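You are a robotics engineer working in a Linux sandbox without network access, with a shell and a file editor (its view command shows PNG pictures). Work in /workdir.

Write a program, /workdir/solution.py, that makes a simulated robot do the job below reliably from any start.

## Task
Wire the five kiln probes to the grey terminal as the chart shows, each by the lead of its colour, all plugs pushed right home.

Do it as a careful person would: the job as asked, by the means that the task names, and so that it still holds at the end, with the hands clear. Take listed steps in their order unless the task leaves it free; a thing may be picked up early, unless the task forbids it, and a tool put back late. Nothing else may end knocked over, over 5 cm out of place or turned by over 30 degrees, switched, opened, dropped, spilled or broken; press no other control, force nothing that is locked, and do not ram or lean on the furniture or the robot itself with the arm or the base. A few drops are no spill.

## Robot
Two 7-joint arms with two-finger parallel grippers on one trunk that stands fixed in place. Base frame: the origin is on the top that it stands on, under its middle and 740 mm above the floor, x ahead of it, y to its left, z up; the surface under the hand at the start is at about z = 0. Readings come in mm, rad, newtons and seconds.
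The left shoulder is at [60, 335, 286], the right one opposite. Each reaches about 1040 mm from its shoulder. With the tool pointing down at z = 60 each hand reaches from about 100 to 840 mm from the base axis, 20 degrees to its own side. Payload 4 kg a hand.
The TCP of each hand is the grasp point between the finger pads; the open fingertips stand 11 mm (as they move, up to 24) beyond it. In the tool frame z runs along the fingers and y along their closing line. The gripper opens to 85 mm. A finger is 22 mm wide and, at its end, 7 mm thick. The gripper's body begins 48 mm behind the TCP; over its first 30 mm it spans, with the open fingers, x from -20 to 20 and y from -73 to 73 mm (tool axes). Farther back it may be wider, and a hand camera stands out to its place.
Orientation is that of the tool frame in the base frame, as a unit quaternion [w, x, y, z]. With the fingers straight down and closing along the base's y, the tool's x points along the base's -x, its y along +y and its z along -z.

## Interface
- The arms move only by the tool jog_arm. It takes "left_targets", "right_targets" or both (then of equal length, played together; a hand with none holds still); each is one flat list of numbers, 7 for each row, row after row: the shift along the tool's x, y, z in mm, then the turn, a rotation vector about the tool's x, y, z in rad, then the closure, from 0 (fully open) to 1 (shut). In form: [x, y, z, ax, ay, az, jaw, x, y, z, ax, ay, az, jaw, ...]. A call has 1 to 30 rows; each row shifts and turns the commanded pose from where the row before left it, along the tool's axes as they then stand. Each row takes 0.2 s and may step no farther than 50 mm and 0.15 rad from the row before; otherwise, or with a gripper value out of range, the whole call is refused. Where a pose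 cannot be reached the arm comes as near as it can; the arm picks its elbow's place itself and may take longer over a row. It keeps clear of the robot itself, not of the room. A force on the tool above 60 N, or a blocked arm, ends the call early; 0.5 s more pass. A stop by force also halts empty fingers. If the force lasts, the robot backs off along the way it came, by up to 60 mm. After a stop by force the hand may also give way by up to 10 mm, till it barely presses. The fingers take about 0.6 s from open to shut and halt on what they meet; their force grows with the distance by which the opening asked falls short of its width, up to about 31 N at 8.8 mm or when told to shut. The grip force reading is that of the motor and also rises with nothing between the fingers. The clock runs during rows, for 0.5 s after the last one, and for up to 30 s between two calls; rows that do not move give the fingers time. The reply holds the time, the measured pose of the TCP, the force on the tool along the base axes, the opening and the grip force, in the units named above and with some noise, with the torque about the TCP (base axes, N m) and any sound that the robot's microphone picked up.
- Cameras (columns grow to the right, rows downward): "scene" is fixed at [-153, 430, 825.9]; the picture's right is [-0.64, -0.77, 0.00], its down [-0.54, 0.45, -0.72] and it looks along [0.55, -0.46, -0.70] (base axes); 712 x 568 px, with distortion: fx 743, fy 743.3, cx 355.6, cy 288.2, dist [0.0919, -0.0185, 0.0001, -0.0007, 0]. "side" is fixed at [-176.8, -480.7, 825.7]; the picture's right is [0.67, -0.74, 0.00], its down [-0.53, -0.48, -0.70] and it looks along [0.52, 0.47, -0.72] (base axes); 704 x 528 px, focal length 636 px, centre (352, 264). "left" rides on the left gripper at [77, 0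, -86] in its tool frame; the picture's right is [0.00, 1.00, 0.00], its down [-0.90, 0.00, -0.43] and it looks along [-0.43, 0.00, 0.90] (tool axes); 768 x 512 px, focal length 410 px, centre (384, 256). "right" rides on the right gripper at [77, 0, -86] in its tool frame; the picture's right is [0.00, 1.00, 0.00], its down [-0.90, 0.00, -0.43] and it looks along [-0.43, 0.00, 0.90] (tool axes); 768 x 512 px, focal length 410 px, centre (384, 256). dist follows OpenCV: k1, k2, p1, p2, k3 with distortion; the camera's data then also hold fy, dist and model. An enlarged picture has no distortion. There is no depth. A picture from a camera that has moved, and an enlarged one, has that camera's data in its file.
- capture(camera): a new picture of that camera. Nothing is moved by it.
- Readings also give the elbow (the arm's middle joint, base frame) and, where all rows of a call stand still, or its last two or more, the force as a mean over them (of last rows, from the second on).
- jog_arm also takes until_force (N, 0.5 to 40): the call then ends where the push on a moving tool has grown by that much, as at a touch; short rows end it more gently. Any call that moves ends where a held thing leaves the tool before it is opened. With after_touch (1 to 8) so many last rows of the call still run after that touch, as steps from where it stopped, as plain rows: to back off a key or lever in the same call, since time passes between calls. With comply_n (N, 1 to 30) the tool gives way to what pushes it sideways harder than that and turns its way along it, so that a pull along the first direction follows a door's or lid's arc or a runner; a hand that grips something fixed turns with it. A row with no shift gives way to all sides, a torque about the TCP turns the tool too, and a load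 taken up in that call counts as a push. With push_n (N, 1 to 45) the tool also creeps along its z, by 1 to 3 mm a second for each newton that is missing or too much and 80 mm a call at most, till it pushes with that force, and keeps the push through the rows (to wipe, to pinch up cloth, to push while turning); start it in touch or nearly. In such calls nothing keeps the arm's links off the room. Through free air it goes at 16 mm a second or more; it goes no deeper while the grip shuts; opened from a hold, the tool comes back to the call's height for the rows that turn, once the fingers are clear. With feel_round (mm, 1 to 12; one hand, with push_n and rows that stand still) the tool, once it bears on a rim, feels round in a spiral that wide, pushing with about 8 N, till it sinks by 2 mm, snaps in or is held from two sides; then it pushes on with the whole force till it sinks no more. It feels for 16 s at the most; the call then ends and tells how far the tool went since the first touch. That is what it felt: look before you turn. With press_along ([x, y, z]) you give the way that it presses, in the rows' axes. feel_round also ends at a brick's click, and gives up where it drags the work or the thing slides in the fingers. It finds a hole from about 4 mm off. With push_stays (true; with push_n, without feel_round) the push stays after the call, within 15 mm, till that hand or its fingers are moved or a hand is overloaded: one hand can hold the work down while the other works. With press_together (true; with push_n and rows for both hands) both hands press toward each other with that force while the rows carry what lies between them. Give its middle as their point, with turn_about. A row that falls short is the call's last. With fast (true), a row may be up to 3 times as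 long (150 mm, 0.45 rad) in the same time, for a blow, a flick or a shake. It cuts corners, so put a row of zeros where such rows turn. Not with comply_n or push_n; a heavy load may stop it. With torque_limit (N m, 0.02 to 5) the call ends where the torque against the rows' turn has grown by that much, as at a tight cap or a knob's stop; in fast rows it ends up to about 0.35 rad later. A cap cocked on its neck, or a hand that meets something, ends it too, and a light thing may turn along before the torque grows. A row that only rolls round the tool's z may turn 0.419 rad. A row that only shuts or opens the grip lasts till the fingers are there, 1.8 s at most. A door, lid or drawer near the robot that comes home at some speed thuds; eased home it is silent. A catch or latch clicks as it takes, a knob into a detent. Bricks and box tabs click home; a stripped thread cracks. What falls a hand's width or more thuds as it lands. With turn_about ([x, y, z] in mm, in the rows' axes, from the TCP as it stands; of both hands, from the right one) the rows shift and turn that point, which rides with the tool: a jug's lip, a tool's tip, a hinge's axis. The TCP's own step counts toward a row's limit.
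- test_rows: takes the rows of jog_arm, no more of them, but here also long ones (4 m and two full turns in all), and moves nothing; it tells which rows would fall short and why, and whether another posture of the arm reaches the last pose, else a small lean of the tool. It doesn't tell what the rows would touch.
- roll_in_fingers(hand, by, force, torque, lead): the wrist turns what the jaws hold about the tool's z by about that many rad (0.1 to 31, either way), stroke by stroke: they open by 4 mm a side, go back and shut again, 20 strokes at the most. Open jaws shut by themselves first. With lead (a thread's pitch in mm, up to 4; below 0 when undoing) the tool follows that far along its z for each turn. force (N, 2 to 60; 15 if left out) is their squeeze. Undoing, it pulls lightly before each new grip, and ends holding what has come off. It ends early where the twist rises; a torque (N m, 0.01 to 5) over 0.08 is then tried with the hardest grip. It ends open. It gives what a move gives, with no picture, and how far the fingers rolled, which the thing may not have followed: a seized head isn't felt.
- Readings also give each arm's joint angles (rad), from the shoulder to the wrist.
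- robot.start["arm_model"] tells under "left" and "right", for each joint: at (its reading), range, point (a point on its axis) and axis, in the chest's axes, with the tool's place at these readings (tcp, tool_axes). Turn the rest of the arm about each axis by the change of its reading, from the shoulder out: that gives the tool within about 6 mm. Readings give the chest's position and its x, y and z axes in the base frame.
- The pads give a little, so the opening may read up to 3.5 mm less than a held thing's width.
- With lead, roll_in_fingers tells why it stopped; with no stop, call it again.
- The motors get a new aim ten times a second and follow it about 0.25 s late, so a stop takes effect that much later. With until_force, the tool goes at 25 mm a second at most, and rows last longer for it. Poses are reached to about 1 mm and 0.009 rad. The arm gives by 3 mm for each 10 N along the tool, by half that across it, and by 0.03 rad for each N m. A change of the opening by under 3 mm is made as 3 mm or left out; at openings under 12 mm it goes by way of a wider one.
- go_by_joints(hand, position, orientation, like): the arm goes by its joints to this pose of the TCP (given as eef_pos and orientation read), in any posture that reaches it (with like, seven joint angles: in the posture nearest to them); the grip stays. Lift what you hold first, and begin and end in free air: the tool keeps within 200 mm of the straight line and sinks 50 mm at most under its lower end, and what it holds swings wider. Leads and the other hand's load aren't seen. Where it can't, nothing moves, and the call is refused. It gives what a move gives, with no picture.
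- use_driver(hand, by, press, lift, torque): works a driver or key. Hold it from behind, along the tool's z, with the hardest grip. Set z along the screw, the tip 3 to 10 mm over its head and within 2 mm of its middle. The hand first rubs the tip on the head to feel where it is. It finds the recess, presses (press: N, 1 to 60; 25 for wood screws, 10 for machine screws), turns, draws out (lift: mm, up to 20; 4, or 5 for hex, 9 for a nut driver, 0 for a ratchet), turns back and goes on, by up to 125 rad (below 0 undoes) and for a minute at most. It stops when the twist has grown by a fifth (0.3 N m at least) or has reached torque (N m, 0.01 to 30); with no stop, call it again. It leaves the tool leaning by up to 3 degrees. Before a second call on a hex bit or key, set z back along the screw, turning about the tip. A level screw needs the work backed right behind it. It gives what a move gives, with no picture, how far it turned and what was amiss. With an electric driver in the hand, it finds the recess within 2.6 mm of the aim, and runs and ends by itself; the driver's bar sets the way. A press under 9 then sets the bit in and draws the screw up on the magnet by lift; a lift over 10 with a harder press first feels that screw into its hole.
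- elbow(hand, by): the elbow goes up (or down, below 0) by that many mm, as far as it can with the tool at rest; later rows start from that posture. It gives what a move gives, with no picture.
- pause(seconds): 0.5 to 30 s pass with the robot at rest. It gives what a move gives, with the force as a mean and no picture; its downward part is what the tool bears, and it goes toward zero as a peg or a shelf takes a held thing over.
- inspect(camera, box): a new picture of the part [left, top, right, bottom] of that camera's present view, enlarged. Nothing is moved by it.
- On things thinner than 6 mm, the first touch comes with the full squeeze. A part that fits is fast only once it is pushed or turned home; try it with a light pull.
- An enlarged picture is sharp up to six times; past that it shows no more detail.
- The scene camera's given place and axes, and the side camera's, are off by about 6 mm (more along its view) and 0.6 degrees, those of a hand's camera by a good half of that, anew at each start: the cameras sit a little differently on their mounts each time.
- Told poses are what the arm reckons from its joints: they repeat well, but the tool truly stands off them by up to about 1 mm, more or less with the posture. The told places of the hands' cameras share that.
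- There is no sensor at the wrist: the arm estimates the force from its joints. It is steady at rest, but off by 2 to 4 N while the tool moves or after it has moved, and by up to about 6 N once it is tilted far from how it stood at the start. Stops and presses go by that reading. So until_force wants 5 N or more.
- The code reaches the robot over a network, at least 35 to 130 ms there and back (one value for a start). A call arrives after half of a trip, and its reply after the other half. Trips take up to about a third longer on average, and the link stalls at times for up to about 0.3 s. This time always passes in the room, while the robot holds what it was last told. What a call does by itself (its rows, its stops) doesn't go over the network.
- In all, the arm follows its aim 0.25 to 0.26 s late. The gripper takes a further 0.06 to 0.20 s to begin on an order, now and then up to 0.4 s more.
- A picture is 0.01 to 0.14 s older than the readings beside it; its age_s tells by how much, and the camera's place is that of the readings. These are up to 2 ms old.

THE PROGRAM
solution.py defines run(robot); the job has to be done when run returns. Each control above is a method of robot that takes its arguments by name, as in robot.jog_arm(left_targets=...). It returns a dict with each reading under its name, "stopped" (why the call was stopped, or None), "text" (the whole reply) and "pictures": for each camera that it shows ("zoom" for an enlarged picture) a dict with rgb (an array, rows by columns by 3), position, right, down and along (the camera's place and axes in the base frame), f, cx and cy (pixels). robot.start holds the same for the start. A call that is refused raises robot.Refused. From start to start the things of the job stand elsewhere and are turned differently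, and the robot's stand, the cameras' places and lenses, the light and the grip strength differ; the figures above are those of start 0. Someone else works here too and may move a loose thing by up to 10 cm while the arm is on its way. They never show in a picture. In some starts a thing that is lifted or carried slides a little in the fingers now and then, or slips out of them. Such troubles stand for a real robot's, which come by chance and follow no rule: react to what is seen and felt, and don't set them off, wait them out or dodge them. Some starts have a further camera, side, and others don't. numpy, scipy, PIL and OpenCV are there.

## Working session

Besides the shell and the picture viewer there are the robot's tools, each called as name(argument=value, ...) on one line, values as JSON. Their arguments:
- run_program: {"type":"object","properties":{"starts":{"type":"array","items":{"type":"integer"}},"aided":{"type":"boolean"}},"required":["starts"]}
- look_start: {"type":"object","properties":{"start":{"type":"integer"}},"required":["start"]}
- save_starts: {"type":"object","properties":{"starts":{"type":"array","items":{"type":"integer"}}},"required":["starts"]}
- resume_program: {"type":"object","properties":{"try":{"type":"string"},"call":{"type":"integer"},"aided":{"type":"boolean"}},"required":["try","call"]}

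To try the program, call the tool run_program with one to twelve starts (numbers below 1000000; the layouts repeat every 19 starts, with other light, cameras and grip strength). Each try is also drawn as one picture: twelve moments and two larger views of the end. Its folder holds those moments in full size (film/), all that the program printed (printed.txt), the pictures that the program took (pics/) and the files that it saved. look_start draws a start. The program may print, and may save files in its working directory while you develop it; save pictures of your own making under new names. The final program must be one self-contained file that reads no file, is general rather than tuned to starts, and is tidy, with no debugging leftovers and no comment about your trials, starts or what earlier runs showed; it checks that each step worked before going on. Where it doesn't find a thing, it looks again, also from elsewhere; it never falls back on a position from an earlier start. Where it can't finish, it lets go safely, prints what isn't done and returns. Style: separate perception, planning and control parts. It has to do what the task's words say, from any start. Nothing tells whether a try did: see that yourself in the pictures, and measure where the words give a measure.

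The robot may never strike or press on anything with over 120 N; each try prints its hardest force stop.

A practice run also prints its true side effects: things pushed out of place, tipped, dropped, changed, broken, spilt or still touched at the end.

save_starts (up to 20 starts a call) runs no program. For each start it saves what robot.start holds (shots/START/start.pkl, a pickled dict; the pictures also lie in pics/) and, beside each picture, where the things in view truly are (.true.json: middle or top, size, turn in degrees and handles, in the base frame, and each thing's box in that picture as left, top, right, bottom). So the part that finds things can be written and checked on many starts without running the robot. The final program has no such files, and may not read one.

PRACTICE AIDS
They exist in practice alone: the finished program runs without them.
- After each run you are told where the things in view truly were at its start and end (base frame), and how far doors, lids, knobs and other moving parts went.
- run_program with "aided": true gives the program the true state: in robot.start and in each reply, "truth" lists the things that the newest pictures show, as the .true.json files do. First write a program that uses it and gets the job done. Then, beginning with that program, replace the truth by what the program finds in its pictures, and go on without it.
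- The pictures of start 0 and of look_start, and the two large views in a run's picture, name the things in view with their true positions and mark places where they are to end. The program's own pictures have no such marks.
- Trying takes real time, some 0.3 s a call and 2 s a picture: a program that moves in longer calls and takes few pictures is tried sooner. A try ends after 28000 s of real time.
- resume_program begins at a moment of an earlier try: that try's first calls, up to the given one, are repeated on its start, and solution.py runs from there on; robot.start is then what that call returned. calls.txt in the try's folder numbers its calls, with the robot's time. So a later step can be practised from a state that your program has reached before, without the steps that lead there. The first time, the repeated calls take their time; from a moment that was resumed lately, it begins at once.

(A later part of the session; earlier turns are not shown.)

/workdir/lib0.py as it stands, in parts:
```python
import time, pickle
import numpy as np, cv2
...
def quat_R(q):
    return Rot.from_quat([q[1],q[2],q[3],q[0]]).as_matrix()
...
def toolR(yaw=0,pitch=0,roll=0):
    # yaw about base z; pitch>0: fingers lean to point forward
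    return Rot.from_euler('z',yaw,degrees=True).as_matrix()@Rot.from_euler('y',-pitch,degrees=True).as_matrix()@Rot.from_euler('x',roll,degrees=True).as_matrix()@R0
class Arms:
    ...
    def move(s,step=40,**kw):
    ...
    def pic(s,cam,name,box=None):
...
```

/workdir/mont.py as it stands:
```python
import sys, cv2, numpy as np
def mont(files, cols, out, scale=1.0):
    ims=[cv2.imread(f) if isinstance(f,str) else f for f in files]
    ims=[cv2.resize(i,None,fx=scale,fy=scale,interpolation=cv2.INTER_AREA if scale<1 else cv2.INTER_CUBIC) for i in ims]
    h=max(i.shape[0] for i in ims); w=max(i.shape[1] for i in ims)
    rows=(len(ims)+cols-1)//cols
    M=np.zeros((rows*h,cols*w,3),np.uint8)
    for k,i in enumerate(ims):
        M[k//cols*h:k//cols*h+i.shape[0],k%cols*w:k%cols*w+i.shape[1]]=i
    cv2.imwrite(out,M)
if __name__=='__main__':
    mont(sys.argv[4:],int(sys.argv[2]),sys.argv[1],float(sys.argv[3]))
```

View /workdir/view/a.png

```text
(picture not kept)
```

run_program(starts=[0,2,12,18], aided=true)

```text
start 0: the program ran to its end; ended at 6 s after 9 calls; force stops 0; side effects: none; picture: runs/005_start0/film.png
truly, at the start (base frame, mm): red lead middle [337.0, -18.0, 3.0]; red plug middle [334.0, 242.0, 7.0], turned 1.0 degrees; red plug middle [339.0, -278.0, 7.0], turned -180.0 degrees; yellow lead middle [165.0, -3.0, 3.0]; yellow plug middle [143.0, 256.0, 7.0], turned -176.0 degrees; yellow plug middle [188.0, -262.0, 7.0], turned 5.0 degrees; green lead middle [295.0, -13.0, 3.0]; green plug middle [288.0, 247.0, 7.0], turned -179.0 degrees; green plug middle [302.0, -273.0, 7.0], turned 2.0 degrees; black lead middle [417.0, -31.0, 3.0]; black plug middle [425.0, 229.0, 7.0], turned 178.0 degrees; black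 plug middle [412.0, -291.0, 7.0], turned -1.0 degrees; blue lead middle [267.0, -135.0, 3.0]; blue plug middle [242.0, 123.0, 7.0], turned 6.0 degrees; blue plug middle [291.0, -394.0, 7.0], turned -175.0 degrees; wiring chart middle [715.0, -57.0, 133.0], turned -90.0 degrees
truly, at the end (base frame, mm): red lead middle [337.0, -18.0, 3.0]; red plug middle [334.0, 242.0, 7.0], turned 1.0 degrees; red plug middle [339.0, -278.0, 7.0], turned -180.0 degrees; yellow lead middle [165.0, -3.0, 3.0]; yellow plug middle [143.0, 256.0, 7.0], turned -176.0 degrees; yellow plug middle [188.0, -262.0, 7.0], turned 5.0 degrees; green lead middle [295.0, -13.0, 3.0]; green plug middle [288.0, 247.0, 7.0], turned -179.0 degrees; green plug middle [302.0, -273.0, 7.0], turned 2.0 degrees; black lead middle [417.0, -31.0, 3.0]; black plug middle [425.0, 229.0, 7.0], turned 178.0 degrees; black plug middle [412.0, -291.0, 7.0], turned -1.0 degrees; blue lead middle [267.0, -135.0, 3.0]; blue plug middle [242.0, 123.0, 7.0], turned 6.0 degrees; blue plug middle [291.0, -394.0, 7.0], turned -175.0 degrees; wiring chart middle [715.0, -57.0, 133.0], turned -90.0 degrees
move 4 rows real 1.6 t 1.6 stopped None []
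    left [290. 190. 400.] [289.6, 190.0, 399.9] [-0.085, 0.001, 0.996, -0.001] F [1.5, 0.1, 0.4] op 85.1 0.1 [-0.148, 0.021, -0.614, 1.559, -0.066, 1.717, 2.674]
    right [ 290. -190.  400.] [290.0, -189.6, 400.1] [-0.086, 0.0, 0.996, 0.0] F [-0.4, 1.3, -1.9] op 85.1 0.0 [-0.806, 0.161, -1.445, 1.545, 0.056, 1.714, 2.498]
pic top_l 1.3 (512, 768, 3) 409.6 384.0 256.0 None
pic top_r 1.3 (512, 768, 3) 409.6 384.0 256.0 None
move 6 rows real 2.2 t 4.1 stopped None []
    left [300. 170. 300.] [300.7, 170.7, 299.8] [0.302, -0.002, 0.953, 0.0] F [-0.1, 2.6, 0.3] op 85.1 0.0 [-0.195, -0.515, -0.799, 2.274, -0.019, 0.728, 2.52]
    right [ 300. -170.  300.] [299.8, -169.9, 300.1] [0.302, 0.0, 0.953, 0.001] F [-0.5, 0.3, 1.3] op 85.1 0.0 [-1.463, 0.281, -2.698, 2.285, 0.827, 1.052, 1.496]
pic chart_l 1.2 (512, 768, 3) 409.6 384.0 256.0 None
pic chart_r 1.1 (512, 768, 3) 409.6 384.0 256.0 None
move 3 rows real 1.4 t 5.8 stopped None []
    left [300. 170. 230.] [300.6, 170.4, 229.4] [0.104, -0.001, 0.995, -0.001] F [0.4, 3.8, -0.1] op 85.1 0.0 [-0.33, -0.068, -0.979, 2.19, 0.093, 0.826, 2.429]
    right [ 300. -170.  230.] [300.0, -170.1, 230.7] [0.105, -0.001, 0.994, -0.001] F [-0.7, -0.1, -0.5] op 85.1 0.1 [-1.189, 0.091, -1.944, 2.187, 0.307, 0.855, 2.206]
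pic face_l 2.1 (512, 768, 3) 409.6 384.0 256.0 None
pic face_r 1.2 (512, 768, 3) 409.6 384.0 256.0 None

start 2: the program ran to its end; ended at 6 s after 9 calls; force stops 0; side effects: none; picture: runs/005_start2/film.png
truly, at the start (base frame, mm): red lead middle [415.0, -15.0, 4.0]; red plug middle [400.0, 243.0, 7.0], turned 179.0 degrees; red plug middle [418.0, -274.0, 7.0], turned 2.0 degrees; yellow lead middle [348.0, 202.0, 3.0]; yellow plug middle [305.0, 458.0, 7.0], turned -170.0 degrees; yellow plug middle [410.0, -50.0, 8.0], turned 12.0 degrees; green lead middle [296.0, 74.0, 3.0]; green plug middle [291.0, 335.0, 7.0], turned -179.0 degrees; green plug middle [301.0, -185.0, 7.0], turned 2.0 degrees; black lead middle [401.0, 103.0, 3.0]; black plug middle [426.0, 360.0, 7.0], turned 174.0 degrees; black plug middle [373.0, -154.0, 7.0], turned -3.0 degrees; blue lead middle [238.0, 56.0, 3.0]; blue plug middle [256.0, 315.0, 7.0], turned -4.0 degrees; blue plug middle [218.0, -204.0, 7.0], turned 175.0 degrees; wiring chart middle [714.0, 55.0, 133.0], turned -90.0 degrees
truly, at the end (base frame, mm): red lead middle [415.0, -15.0, 4.0]; red plug middle [400.0, 243.0, 7.0], turned 179.0 degrees; red plug middle [418.0, -274.0, 7.0], turned 2.0 degrees; yellow lead middle [348.0, 202.0, 3.0]; yellow plug middle [305.0, 458.0, 7.0], turned -170.0 degrees; yellow plug middle [410.0, -50.0, 8.0], turned 12.0 degrees; green lead middle [296.0, 74.0, 3.0]; green plug middle [291.0, 335.0, 7.0], turned -179.0 degrees; green plug middle [301.0, -185.0, 7.0], turned 2.0 degrees; black lead middle [401.0, 103.0, 3.0]; black plug middle [426.0, 360.0, 7.0], turned 174.0 degrees; black plug middle [373.0, -154.0, 7.0], turned -3.0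 degrees; blue lead middle [238.0, 56.0, 3.0]; blue plug middle [256.0, 315.0, 7.0], turned -4.0 degrees; blue plug middle [218.0, -204.0, 7.0], turned 175.0 degrees; wiring chart middle [714.0, 55.0, 133.0], turned -90.0 degrees
move 6 rows real 2.0 t 2.0 stopped None []
    left [290. 190. 400.] [289.4, 189.7, 399.8] [-0.088, -0.001, 0.996, 0.003] F [0.3, 0.4, 0.5] op 85.3 0.1 [2.365, -0.538, 1.201, 1.597, 0.342, 1.81, 1.979]
    right [ 290. -190.  400.] [289.4, -190.3, 400.1] [-0.086, 0.003, 0.996, 0.001] F [-1.1, -0.1, 1.9] op 85.3 0.0 [0.538, -0.002, 0.084, 1.578, -0.079, 1.719, 2.677]
pic top_l 1.6 (512, 768, 3) 409.6 384.0 256.0 None
pic top_r 1.2 (512, 768, 3) 409.6 384.0 256.0 None
move 6 rows real 1.6 t 4.2 stopped None []
    left [300. 170. 300.] [299.5, 170.4, 299.7] [0.301, 0.0, 0.953, 0.001] F [-0.4, 1.7, 2.1] op 85.3 0.0 [2.018, -0.354, 0.564, 2.307, 0.862, 1.229, 1.319]
    right [ 300. -170.  300.] [299.4, -169.9, 300.7] [0.299, -0.001, 0.954, -0.001] F [-1.1, -0.5, -0.1] op 85.3 0.0 [0.517, -0.3, -0.471, 2.274, 0.496, 0.85, 1.873]
pic chart_l 1.3 (512, 768, 3) 409.6 384.0 256.0 None
pic chart_r 1.2 (512, 768, 3) 409.6 384.0 256.0 None
move 3 rows real 1.2 t 5.8 stopped None []
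    left [300. 170. 230.] [299.2, 170.0, 230.4] [0.104, -0.001, 0.995, 0.001] F [1.3, 0.9, 0.6] op 85.3 0.0 [2.206, -0.326, 1.196, 2.236, 0.581, 0.995, 1.812]
    right [ 300. -170.  230.] [299.3, -169.6, 230.2] [0.105, -0.002, 0.994, 0.001] F [1.9, -1.1, 0.4] op 85.3 0.1 [0.543, -0.058, -0.182, 2.21, 0.171, 0.834, 2.316]
pic face_l 1.9 (512, 768, 3) 409.6 384.0 256.0 None
pic face_r 1.1 (512, 768, 3) 409.6 384.0 256.0 None

start 12: the program ran to its end; ended at 6 s after 9 calls; force stops 0; side effects: none; picture: runs/005_start12/film.png
truly, at the start (base frame, mm): red lead middle [231.0, -60.0, 3.0]; red plug middle [234.0, 199.0, 7.0], turned 178.0 degrees; red plug middle [234.0, -320.0, 7.0], turned 1.0 degrees; yellow lead middle [201.0, 179.0, 4.0]; yellow plug middle [202.0, 438.0, 7.0], turned -2.0 degrees; yellow plug middle [219.0, -77.0, 8.0], turned -153.0 degrees; green lead middle [209.0, 42.0, 4.0]; green plug middle [217.0, 299.0, 7.0], turned -3.0 degrees; green plug middle [206.0, -215.0, 7.0], turned -175.0 degrees; black lead middle [322.0, 97.0, 3.0]; black plug middle [307.0, 357.0, 7.0], turned -177.0 degrees; black plug middle [340.0, -162.0, 7.0], turned 4.0 degrees; blue lead middle [121.0, 14.0, 3.0]; blue plug middle [133.0, 274.0, 7.0], turned -2.0 degrees; blue plug middle [108.0, -246.0, 7.0], turned 177.0 degrees; wiring chart middle [606.0, -15.0, 133.0], turned -93.0 degrees
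truly, at the end (base frame, mm): red lead middle [231.0, -60.0, 3.0]; red plug middle [234.0, 199.0, 7.0], turned 178.0 degrees; red plug middle [234.0, -320.0, 7.0], turned 1.0 degrees; yellow lead middle [201.0, 179.0, 4.0]; yellow plug middle [202.0, 438.0, 7.0], turned -2.0 degrees; yellow plug middle [219.0, -77.0, 8.0], turned -153.0 degrees; green lead middle [209.0, 42.0, 4.0]; green plug middle [217.0, 299.0, 7.0], turned -3.0 degrees; green plug middle [206.0, -215.0, 7.0], turned -175.0 degrees; black lead middle [322.0, 97.0, 3.0]; black plug middle [307.0, 357.0, 7.0], turned -177.0 degrees; black plug middle [340.0, -162.0, 7.0], turned 4.0 degrees; blue lead middle [121.0, 14.0, 3.0]; blue plug middle [133.0, 274.0, 7.0], turned -2.0 degrees; blue plug middle [108.0, -246.0, 7.0], turned 177.0 degrees; wiring chart middle [606.0, -15.0, 133.0], turned -93.0 degrees
move 8 rows real 2.4 t 2.7 stopped None []
    left [290. 190. 400.] [289.3, 190.1, 400.2] [-0.084, 0.001, 0.996, 0.0] F [1.5, -0.2, -0.2] op 85.1 0.0 [1.852, 0.377, 1.943, 1.602, -0.337, 1.843, -3.06]
    right [ 290. -190.  400.] [290.2, -190.1, 400.0] [-0.085, 0.0, 0.996, 0.002] F [-1.1, -0.1, 1.2] op 85.1 0.1 [-0.206, 0.024, -0.67, 1.557, -0.065, 1.717, 2.672]
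pic top_l 1.8 (512, 768, 3) 409.6 384.0 256.0 None
pic top_r 0.8 (512, 768, 3) 409.6 384.0 256.0 None
move 6 rows real 1.8 t 4.6 stopped None []
    left [300. 170. 300.] [299.9, 170.1, 300.6] [0.3, 0.002, 0.954, 0.0] F [-0.8, 3.2, -0.4] op 85.1 0.1 [2.368, 0.958, 2.519, 2.311, -0.709, 1.1, -2.772]
    right [ 300. -170.  300.] [299.6, -169.9, 299.8] [0.3, -0.001, 0.954, 0.0] F [1.3, -0.2, 0.9] op 85.1 0.1 [-0.222, -0.531, -0.801, 2.272, -0.061, 0.731, 2.573]
pic chart_l 1.4 (512, 768, 3) 409.6 384.0 256.0 None
pic chart_r 1.1 (512, 768, 3) 409.6 384.0 256.0 None
move 3 rows real 1.3 t 5.9 stopped None []
    left [300. 170. 230.] [299.7, 170.0, 230.1] [0.105, -0.001, 0.995, -0.002] F [1.1, 0.7, -0.5] op 85.1 0.1 [2.058, 0.707, 2.112, 2.241, -0.681, 1.164, -2.794]
    right [ 300. -170.  230.] [300.6, -170.0, 229.5] [0.105, 0.001, 0.995, 0.001] F [1.2, 0.0, -0.2] op 85.1 0.2 [-0.428, -0.079, -1.061, 2.19, 0.073, 0.822, 2.457]
pic face_l 1.8 (512, 768, 3) 409.6 384.0 256.0 None
pic face_r 1.0 (512, 768, 3) 409.6 384.0 256.0 None

start 18: the program ran to its end; ended at 5 s after 9 calls; force stops 0; side effects: none; picture: runs/005_start18/film.png
truly, at the start (base frame, mm): red lead middle [408.0, -245.0, 3.0]; red plug middle [427.0, 14.0, 7.0], turned -4.0 degrees; red plug middle [387.0, -504.0, 7.0], turned 175.0 degrees; yellow lead middle [173.0, -163.0, 3.0]; yellow plug middle [188.0, 96.0, 7.0], turned 176.0 degrees; yellow plug middle [158.0, -423.0, 7.0], turned -3.0 degrees; green lead middle [301.0, -120.0, 3.0]; green plug middle [296.0, 140.0, 7.0], turned -179.0 degrees; green plug middle [308.0, -379.0, 7.0], turned 2.0 degrees; black lead middle [407.0, -42.0, 3.0]; black plug middle [426.0, 218.0, 7.0], turned 176.0 degrees; black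 plug middle [390.0, -301.0, 7.0], turned -3.0 degrees; blue lead middle [227.0, -205.0, 3.0]; blue plug middle [250.0, 54.0, 7.0], turned -5.0 degrees; blue plug middle [202.0, -464.0, 7.0], turned 174.0 degrees; wiring chart middle [694.0, -156.0, 133.0], turned -96.0 degrees
truly, at the end (base frame, mm): red lead middle [408.0, -245.0, 3.0]; red plug middle [427.0, 14.0, 7.0], turned -4.0 degrees; red plug middle [387.0, -504.0, 7.0], turned 175.0 degrees; yellow lead middle [173.0, -163.0, 3.0]; yellow plug middle [188.0, 96.0, 7.0], turned 176.0 degrees; yellow plug middle [158.0, -423.0, 7.0], turned -3.0 degrees; green lead middle [301.0, -120.0, 3.0]; green plug middle [296.0, 140.0, 7.0], turned -179.0 degrees; green plug middle [308.0, -379.0, 7.0], turned 2.0 degrees; black lead middle [407.0, -42.0, 3.0]; black plug middle [426.0, 218.0, 7.0], turned 176.0 degrees; black plug middle [390.0, -301.0, 7.0], turned -3.0 degrees; blue lead middle [227.0, -205.0, 3.0]; blue plug middle [250.0, 54.0, 7.0], turned -5.0 degrees; blue plug middle [202.0, -464.0, 7.0], turned 174.0 degrees; wiring chart middle [694.0, -156.0, 133.0], turned -96.0 degrees
move 6 rows real 2.0 t 1.9 stopped None []
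    left [290. 190. 400.] [289.4, 190.5, 400.2] [-0.085, 0.001, 0.996, -0.001] F [0.8, 1.3, 0.6] op 85.3 0.1 [0.108, 0.009, -0.349, 1.566, -0.073, 1.719, 2.681]
    right [ 290. -190.  400.] [289.9, -190.2, 399.7] [-0.087, 0.0, 0.996, -0.001] F [0.4, -0.8, 0.8] op 85.3 0.0 [2.234, -0.389, 1.29, 1.599, 0.232, 1.754, 2.189]
pic top_l 1.2 (512, 768, 3) 409.6 384.0 256.0 None
pic top_r 1.0 (512, 768, 3) 409.6 384.0 256.0 None
move 6 rows real 1.7 t 3.8 stopped None []
    left [300. 170. 300.] [299.8, 170.2, 300.5] [0.3, -0.001, 0.954, 0.002] F [-0.1, 2.6, 1.8] op 85.3 0.0 [0.065, -0.401, -0.721, 2.269, 0.244, 0.759, 2.196]
    right [ 300. -170.  300.] [299.7, -170.2, 299.7] [0.302, -0.001, 0.953, -0.002] F [-0.1, -2.2, 3.4] op 85.3 0.1 [1.801, -0.314, 0.428, 2.304, 0.819, 1.148, 1.4]
pic chart_l 1.2 (512, 768, 3) 409.6 384.0 256.0 None
pic chart_r 1.0 (512, 768, 3) 409.6 384.0 256.0 None
move 3 rows real 1.2 t 5.2 stopped None []
    left [300. 170. 230.] [299.9, 170.1, 230.3] [0.105, 0.0, 0.995, -0.001] F [-1.2, 3.2, 2.2] op 85.3 0.1 [0.101, -0.054, -0.592, 2.197, 0.138, 0.831, 2.361]
    right [ 300. -170.  230.] [300.4, -170.0, 230.2] [0.105, -0.001, 0.994, -0.001] F [-1.3, -1.1, 0.7] op 85.3 0.1 [1.925, -0.183, 1.054, 2.236, 0.414, 0.901, 2.033]
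pic face_l 1.7 (512, 768, 3) 409.6 384.0 256.0 None
pic face_r 1.0 (512, 768, 3) 409.6 384.0 256.0 None
```

```bash
cd /workdir; ls runs; cat runs/*_start12/printed.txt | cut -c1-170; python3 mont.py view/b.png 4 0.62 $(for s in 0 2 12 18; do d=$(ls -d runs/*_start$s | tail -1); echo $d/top_r.png $d/top_l.png $d/chart_r.png $d/chart_l.png $d/face_r.png $d/face_l.png; done)
```

```text
002_start0
003_start0
004_start0
005_start0
005_start12
005_start18
005_start2
move 8 rows real 2.4 t 2.7 stopped None []
    left [290. 190. 400.] [289.3, 190.1, 400.2] [-0.084, 0.001, 0.996, 0.0] F [1.5, -0.2, -0.2] op 85.1 0.0 [1.852, 0.377, 1.943, 1.602, -0.337, 1.843, -3.06]
    right [ 290. -190.  400.] [290.2, -190.1, 400.0] [-0.085, 0.0, 0.996, 0.002] F [-1.1, -0.1, 1.2] op 85.1 0.1 [-0.206, 0.024, -0.67, 1.557, -0.065, 1.717, 2.672]
pic top_l 1.8 (512, 768, 3) 409.6 384.0 256.0 None
pic top_r 0.8 (512, 768, 3) 409.6 384.0 256.0 None
move 6 rows real 1.8 t 4.6 stopped None []
    left [300. 170. 300.] [299.9, 170.1, 300.6] [0.3, 0.002, 0.954, 0.0] F [-0.8, 3.2, -0.4] op 85.1 0.1 [2.368, 0.958, 2.519, 2.311, -0.709, 1.1, -2.772]
    right [ 300. -170.  300.] [299.6, -169.9, 299.8] [0.3, -0.001, 0.954, 0.0] F [1.3, -0.2, 0.9] op 85.1 0.1 [-0.222, -0.531, -0.801, 2.272, -0.061, 0.731, 2.573]
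pic chart_l 1.4 (512, 768, 3) 409.6 384.0 256.0 None
pic chart_r 1.1 (512, 768, 3) 409.6 384.0 256.0 None
move 3 rows real 1.3 t 5.9 stopped None []
    left [300. 170. 230.] [299.7, 170.0, 230.1] [0.105, -0.001, 0.995, -0.002] F [1.1, 0.7, -0.5] op 85.1 0.1 [2.058, 0.707, 2.112, 2.241, -0.681, 1.164, -2.794]
    right [ 300. -170.  230.] [300.6, -170.0, 229.5] [0.105, 0.001, 0.995, 0.001] F [1.2, 0.0, -0.2] op 85.1 0.2 [-0.428, -0.079, -1.061, 2.19, 0.073, 0.822, 2.457]
pic face_l 1.8 (512, 768, 3) 409.6 384.0 256.0 None
pic face_r 1.0 (512, 768, 3) 409.6 384.0 256.0 None
```

View /workdir/view/b.png

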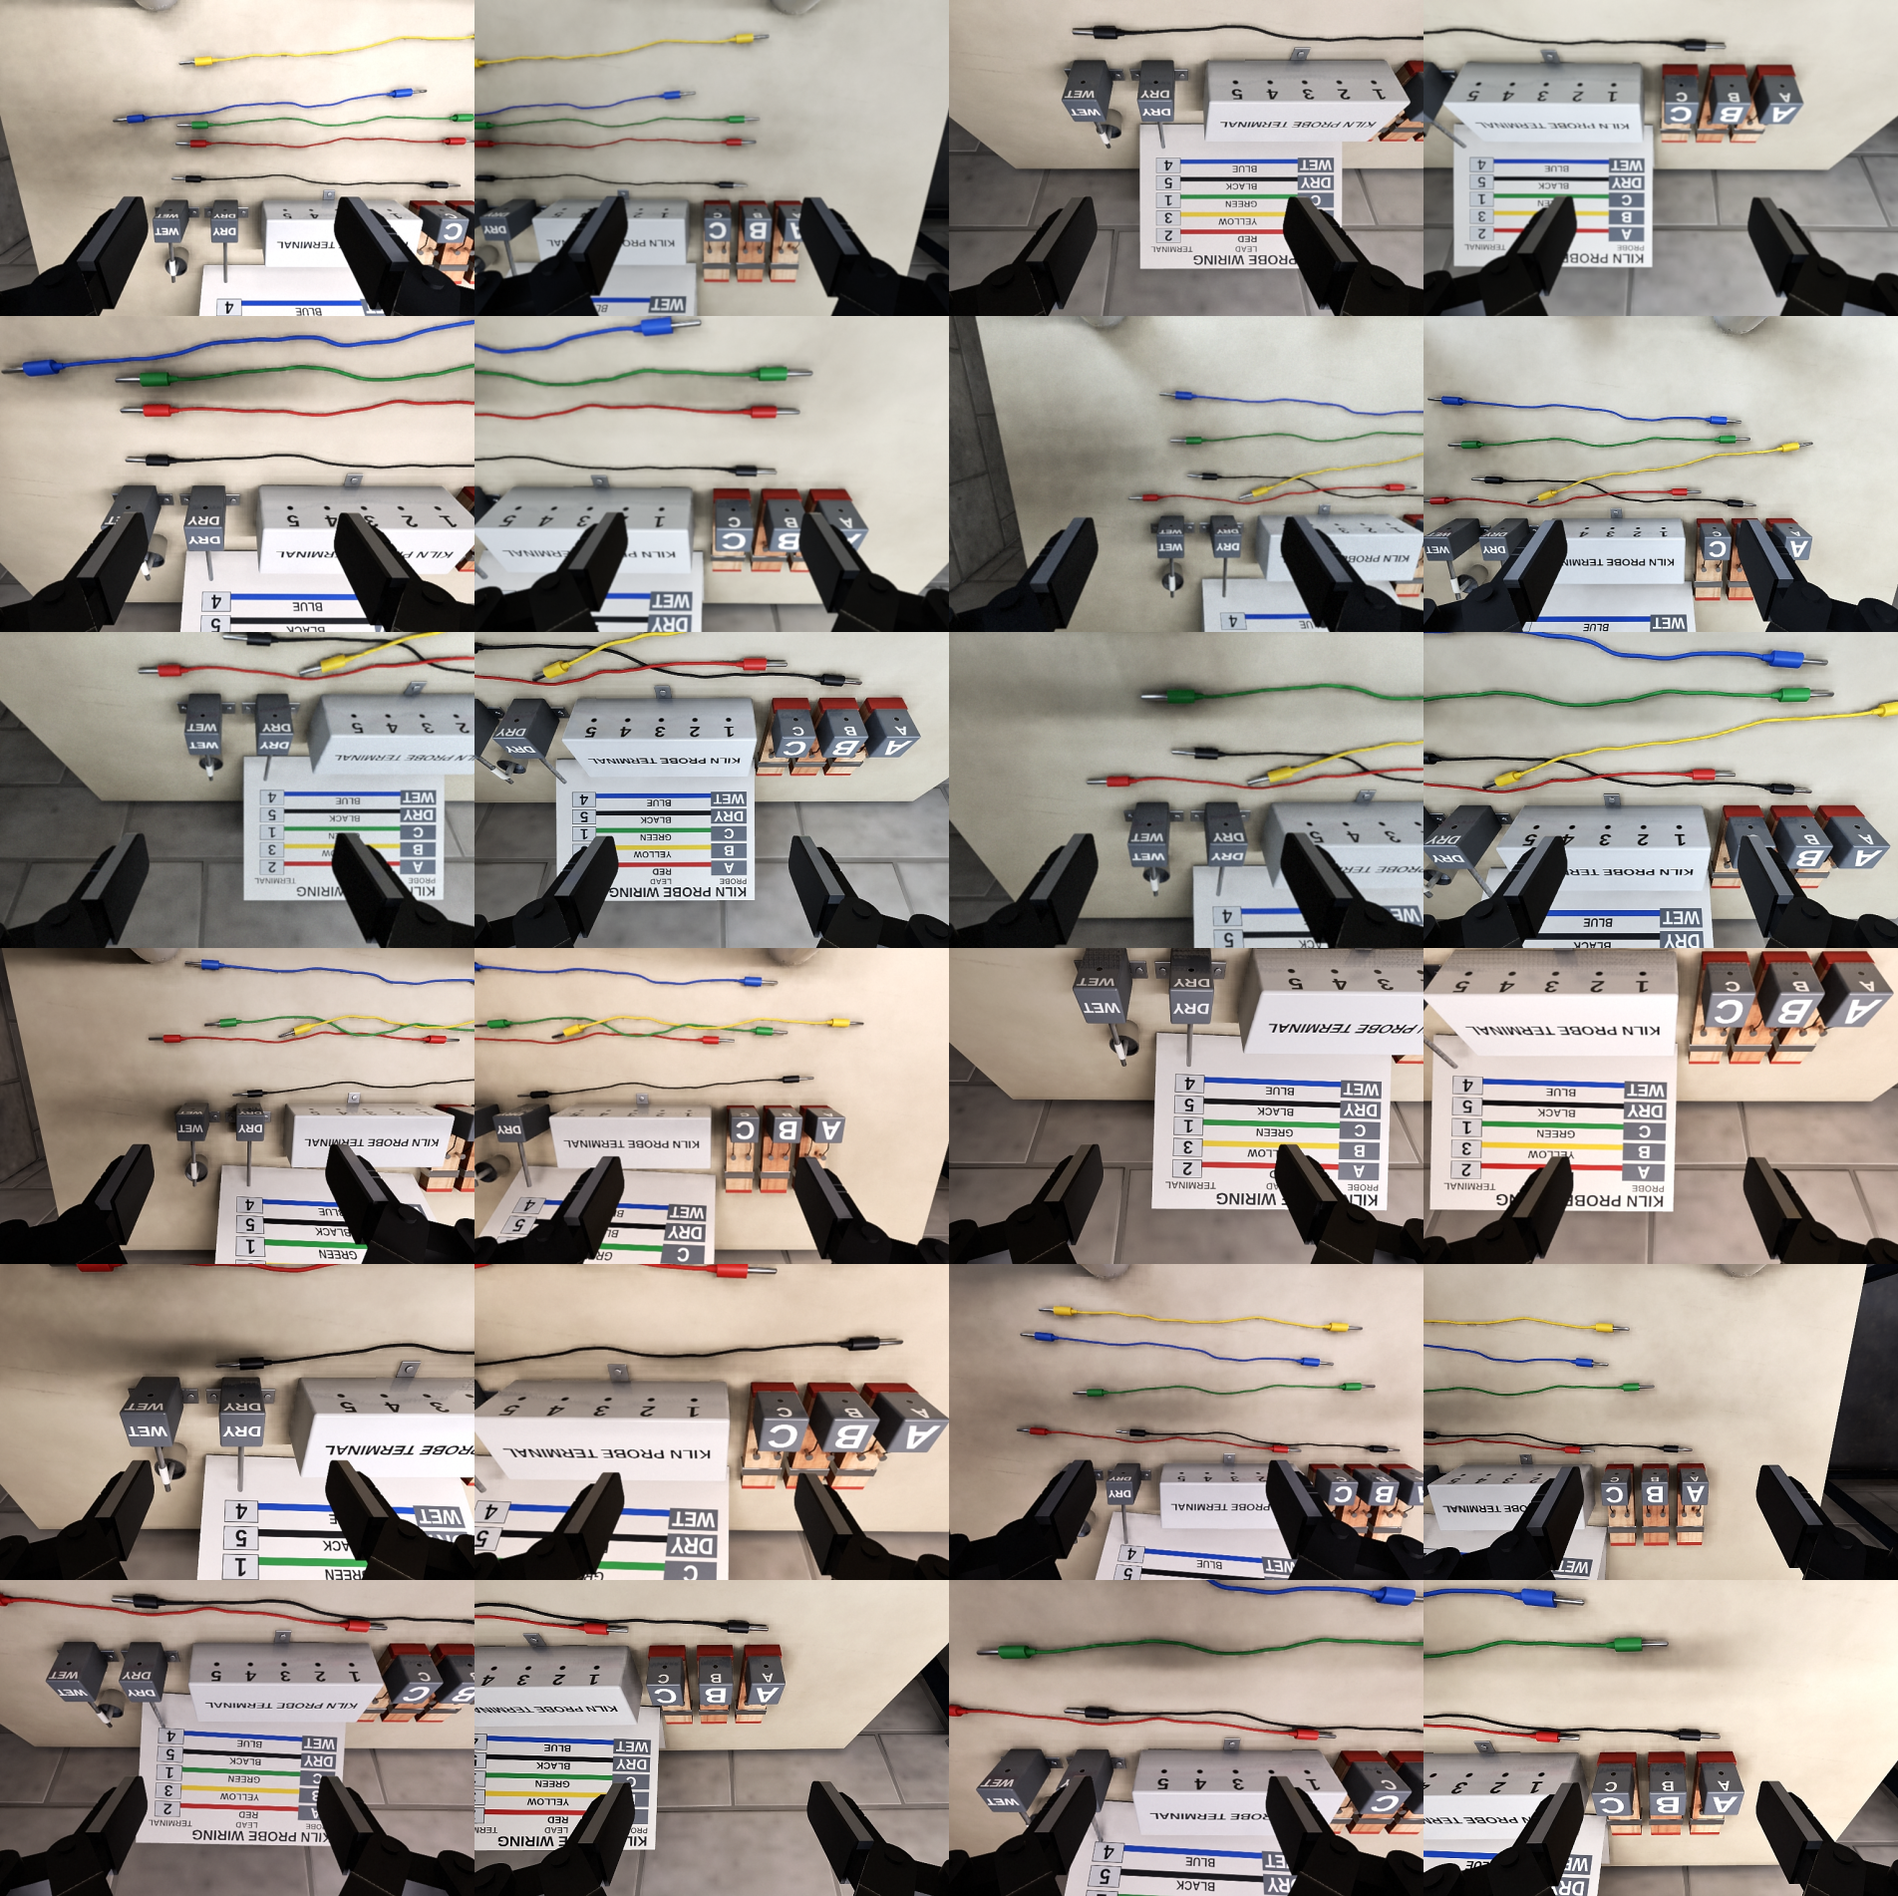

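```bash
cd /workdir; cat lib0.py | sed 's/^import time, pickle/import time, pickle\n_log=open("log.txt","w")\ndef print(*a): _log.write(" ".join(map(str,a))+"\\n"); _log.flush()/' > lib1.py; cat lib1.py > solution.py; cat >> solution.py <<'E'
def plugs(T):
    out=[]
    for t in T:
        if t['name'].endswith('plug'):
            lead=[l for l in T if l['name']==t['name'].replace('plug','lead')][0]
            c=np.array(t['centre']); e=min(lead['corners'],key=lambda q:np.linalg.norm(c-q))
            d=(c-e)[:2]; d/=np.linalg.norm(d)
            out.append((t['name'],c,d,t))
    return out
def rel(A,h,name,tag):
    r=A.last; p=np.array(r[h+'_eef_pos']); R=quat_R(r[h+'_orientation'])
    t=min([t for t in r['truth'] if t['name']==name],key=lambda t:np.linalg.norm(p-t['centre']))
    print('REL',tag,(R.T@(t['centre']-p)).round(1),t['yaw'],t['tilt'],t['centre'],r[h+'_opening'],r[h+'_grasp_force'],r['stopped'],[l for l in r['text'].split('\n') if 'heard' in l])
def run(robot):
    A=Arms(robot)
    T=robot.start['truth']; cx=[t for t in T if 'chart' in t['name']][0]['centre'][0]
    for h,s,like in (('left',1,[0.3,0.2,-0.2,1.6,0,1.4,2.6]),('right',-1,[0.3,0.2,-0.2,1.6,0,1.4,2.6])):
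        try:
            r=robot.go_by_joints(hand=h,position=[350,s*200,350],orientation=[0,0,1,0],like=like)
            print('gbj',r['time_s'],r[h+'_joint angles'],r[h+'_eef_pos'])
            A.p[h]=np.array([350,s*200,350.]); A.R[h]=toolR()
        except robot.Refused as e: print('refused',e)
    P=plugs(T); C=[]
    for n,c,d,t in P:
        h='left' if d[1]>0 else 'right'; s=1 if h=='left' else -1
        if np.hypot(c[0]-60,c[1]-s*335)>270 and c[0]<cx-315:
            C.append((min(np.linalg.norm(c-o[1]) for o in P if o[3] is not t),n,c,d,h,s))
    _,n,c,d,h,s=max(C,key=lambda x:x[0])
    yaw=np.degrees(np.arctan2(d[1],d[0]))
    A.move(**{h:([*(c[:2]-12*d),110],toolR(yaw),0.68)})
    A.pic(h,'pre')
    n,c,d,t=min([q for q in plugs(A.last['truth']) if q[0]==n],key=lambda q:np.linalg.norm(q[1]-c))
    yaw=np.degrees(np.arctan2(d[1],d[0])); g=c[:2]-12*d
    A.move(**{h:([*g,60],toolR(yaw))});rel(A,h,n,'above')
    A.move(**{h:([*g,26],toolR(yaw))})
    A.move(**{h:([*g,26],toolR(yaw),1.0)}); rel(A,h,n,'grasp')
    A.pic(h,'in0',[284,250,484,470])
    A.move(**{h:([*g,130],toolR(yaw))}); rel(A,h,n,'lift')
    for k in range(3):
        A.move(step=25,**{h:([cx-330,s*50,130],toolR(0))}); rel(A,h,n,'carry')
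        A.move(step=25,**{h:([cx-330,s*50,70],toolR(0))}); rel(A,h,n,'down')
        A.pic(h,'in%d'%(k+1),[284,250,484,470])
        A.move(step=25,**{h:([*g,130],toolR(yaw))}); rel(A,h,n,'back')
    A.move(**{h:([*g,27],toolR(yaw))}); A.move(**{h:([*g,27],toolR(yaw),0.68)}); rel(A,h,n,'put'); A.move(**{h:([*g,80],toolR(yaw),0.5)})
    # lengthwise pinch
    n,c,d,t=min([q for q in plugs(A.last['truth']) if q[0]==n],key=lambda q:np.linalg.norm(q[1]-c))
    yaw=np.degrees(np.arctan2(d[1],d[0])); g=c[:2]-10*d; R=toolR(yaw-s*90)
    A.move(**{h:([*g,45],R,0.5)})
    r=A.move(until_force=5,step=3,**{h:([*g,28],R)}); rel(A,h,n,'touch'); z=r[h+'_eef_pos'][2]+1.5
    A.move(**{h:([*g,z],R)});A.move(**{h:([*g,z],R,1.0)}); rel(A,h,n,'endpinch')
    A.move(**{h:([*g,80],R)}); rel(A,h,n,'endlift');A.pic(h,'end')
    g=g+[0,-s*50]
    A.move(**{h:([*g,80],R)}); A.move(**{h:([*g,z+1],R)});  rel(A,h,n,'enddown'); A.move(**{h:([*g,z+1],R,0.5)});A.move(**{h:([*g,80],R,0.7)})
    # cable pinch just behind the relief
    n,c,d,t=min([q for q in plugs(A.last['truth']) if q[0]==n],key=lambda q:np.linalg.norm(q[1]-c))
    yaw=np.degrees(np.arctan2(d[1],d[0])); g=c[:2]-75*d; R=toolR(yaw)
    A.move(**{h:([*g,45],R,0.7)})
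    r=A.move(until_force=5,step=3,**{h:([*g,18],R)}); z=r[h+'_eef_pos'][2]+1.5
    A.move(**{h:([*g,z],R)});A.move(**{h:([*g,z],R,1.0)}); rel(A,h,n,'cablepinch')
    A.move(**{h:([*g,80],R)}); rel(A,h,n,'cablelift');A.pic(h,'cable')
    A.move(**{h:([*(g-60*d),35],R)}); rel(A,h,n,'cabletow')
    A.move(**{h:([*(g-60*d),35],R,0.7)}); A.move(**{h:([*(g-60*d),135],R,0.7)}); rel(A,h,n,'done')
E
```

```text
(no output)
```

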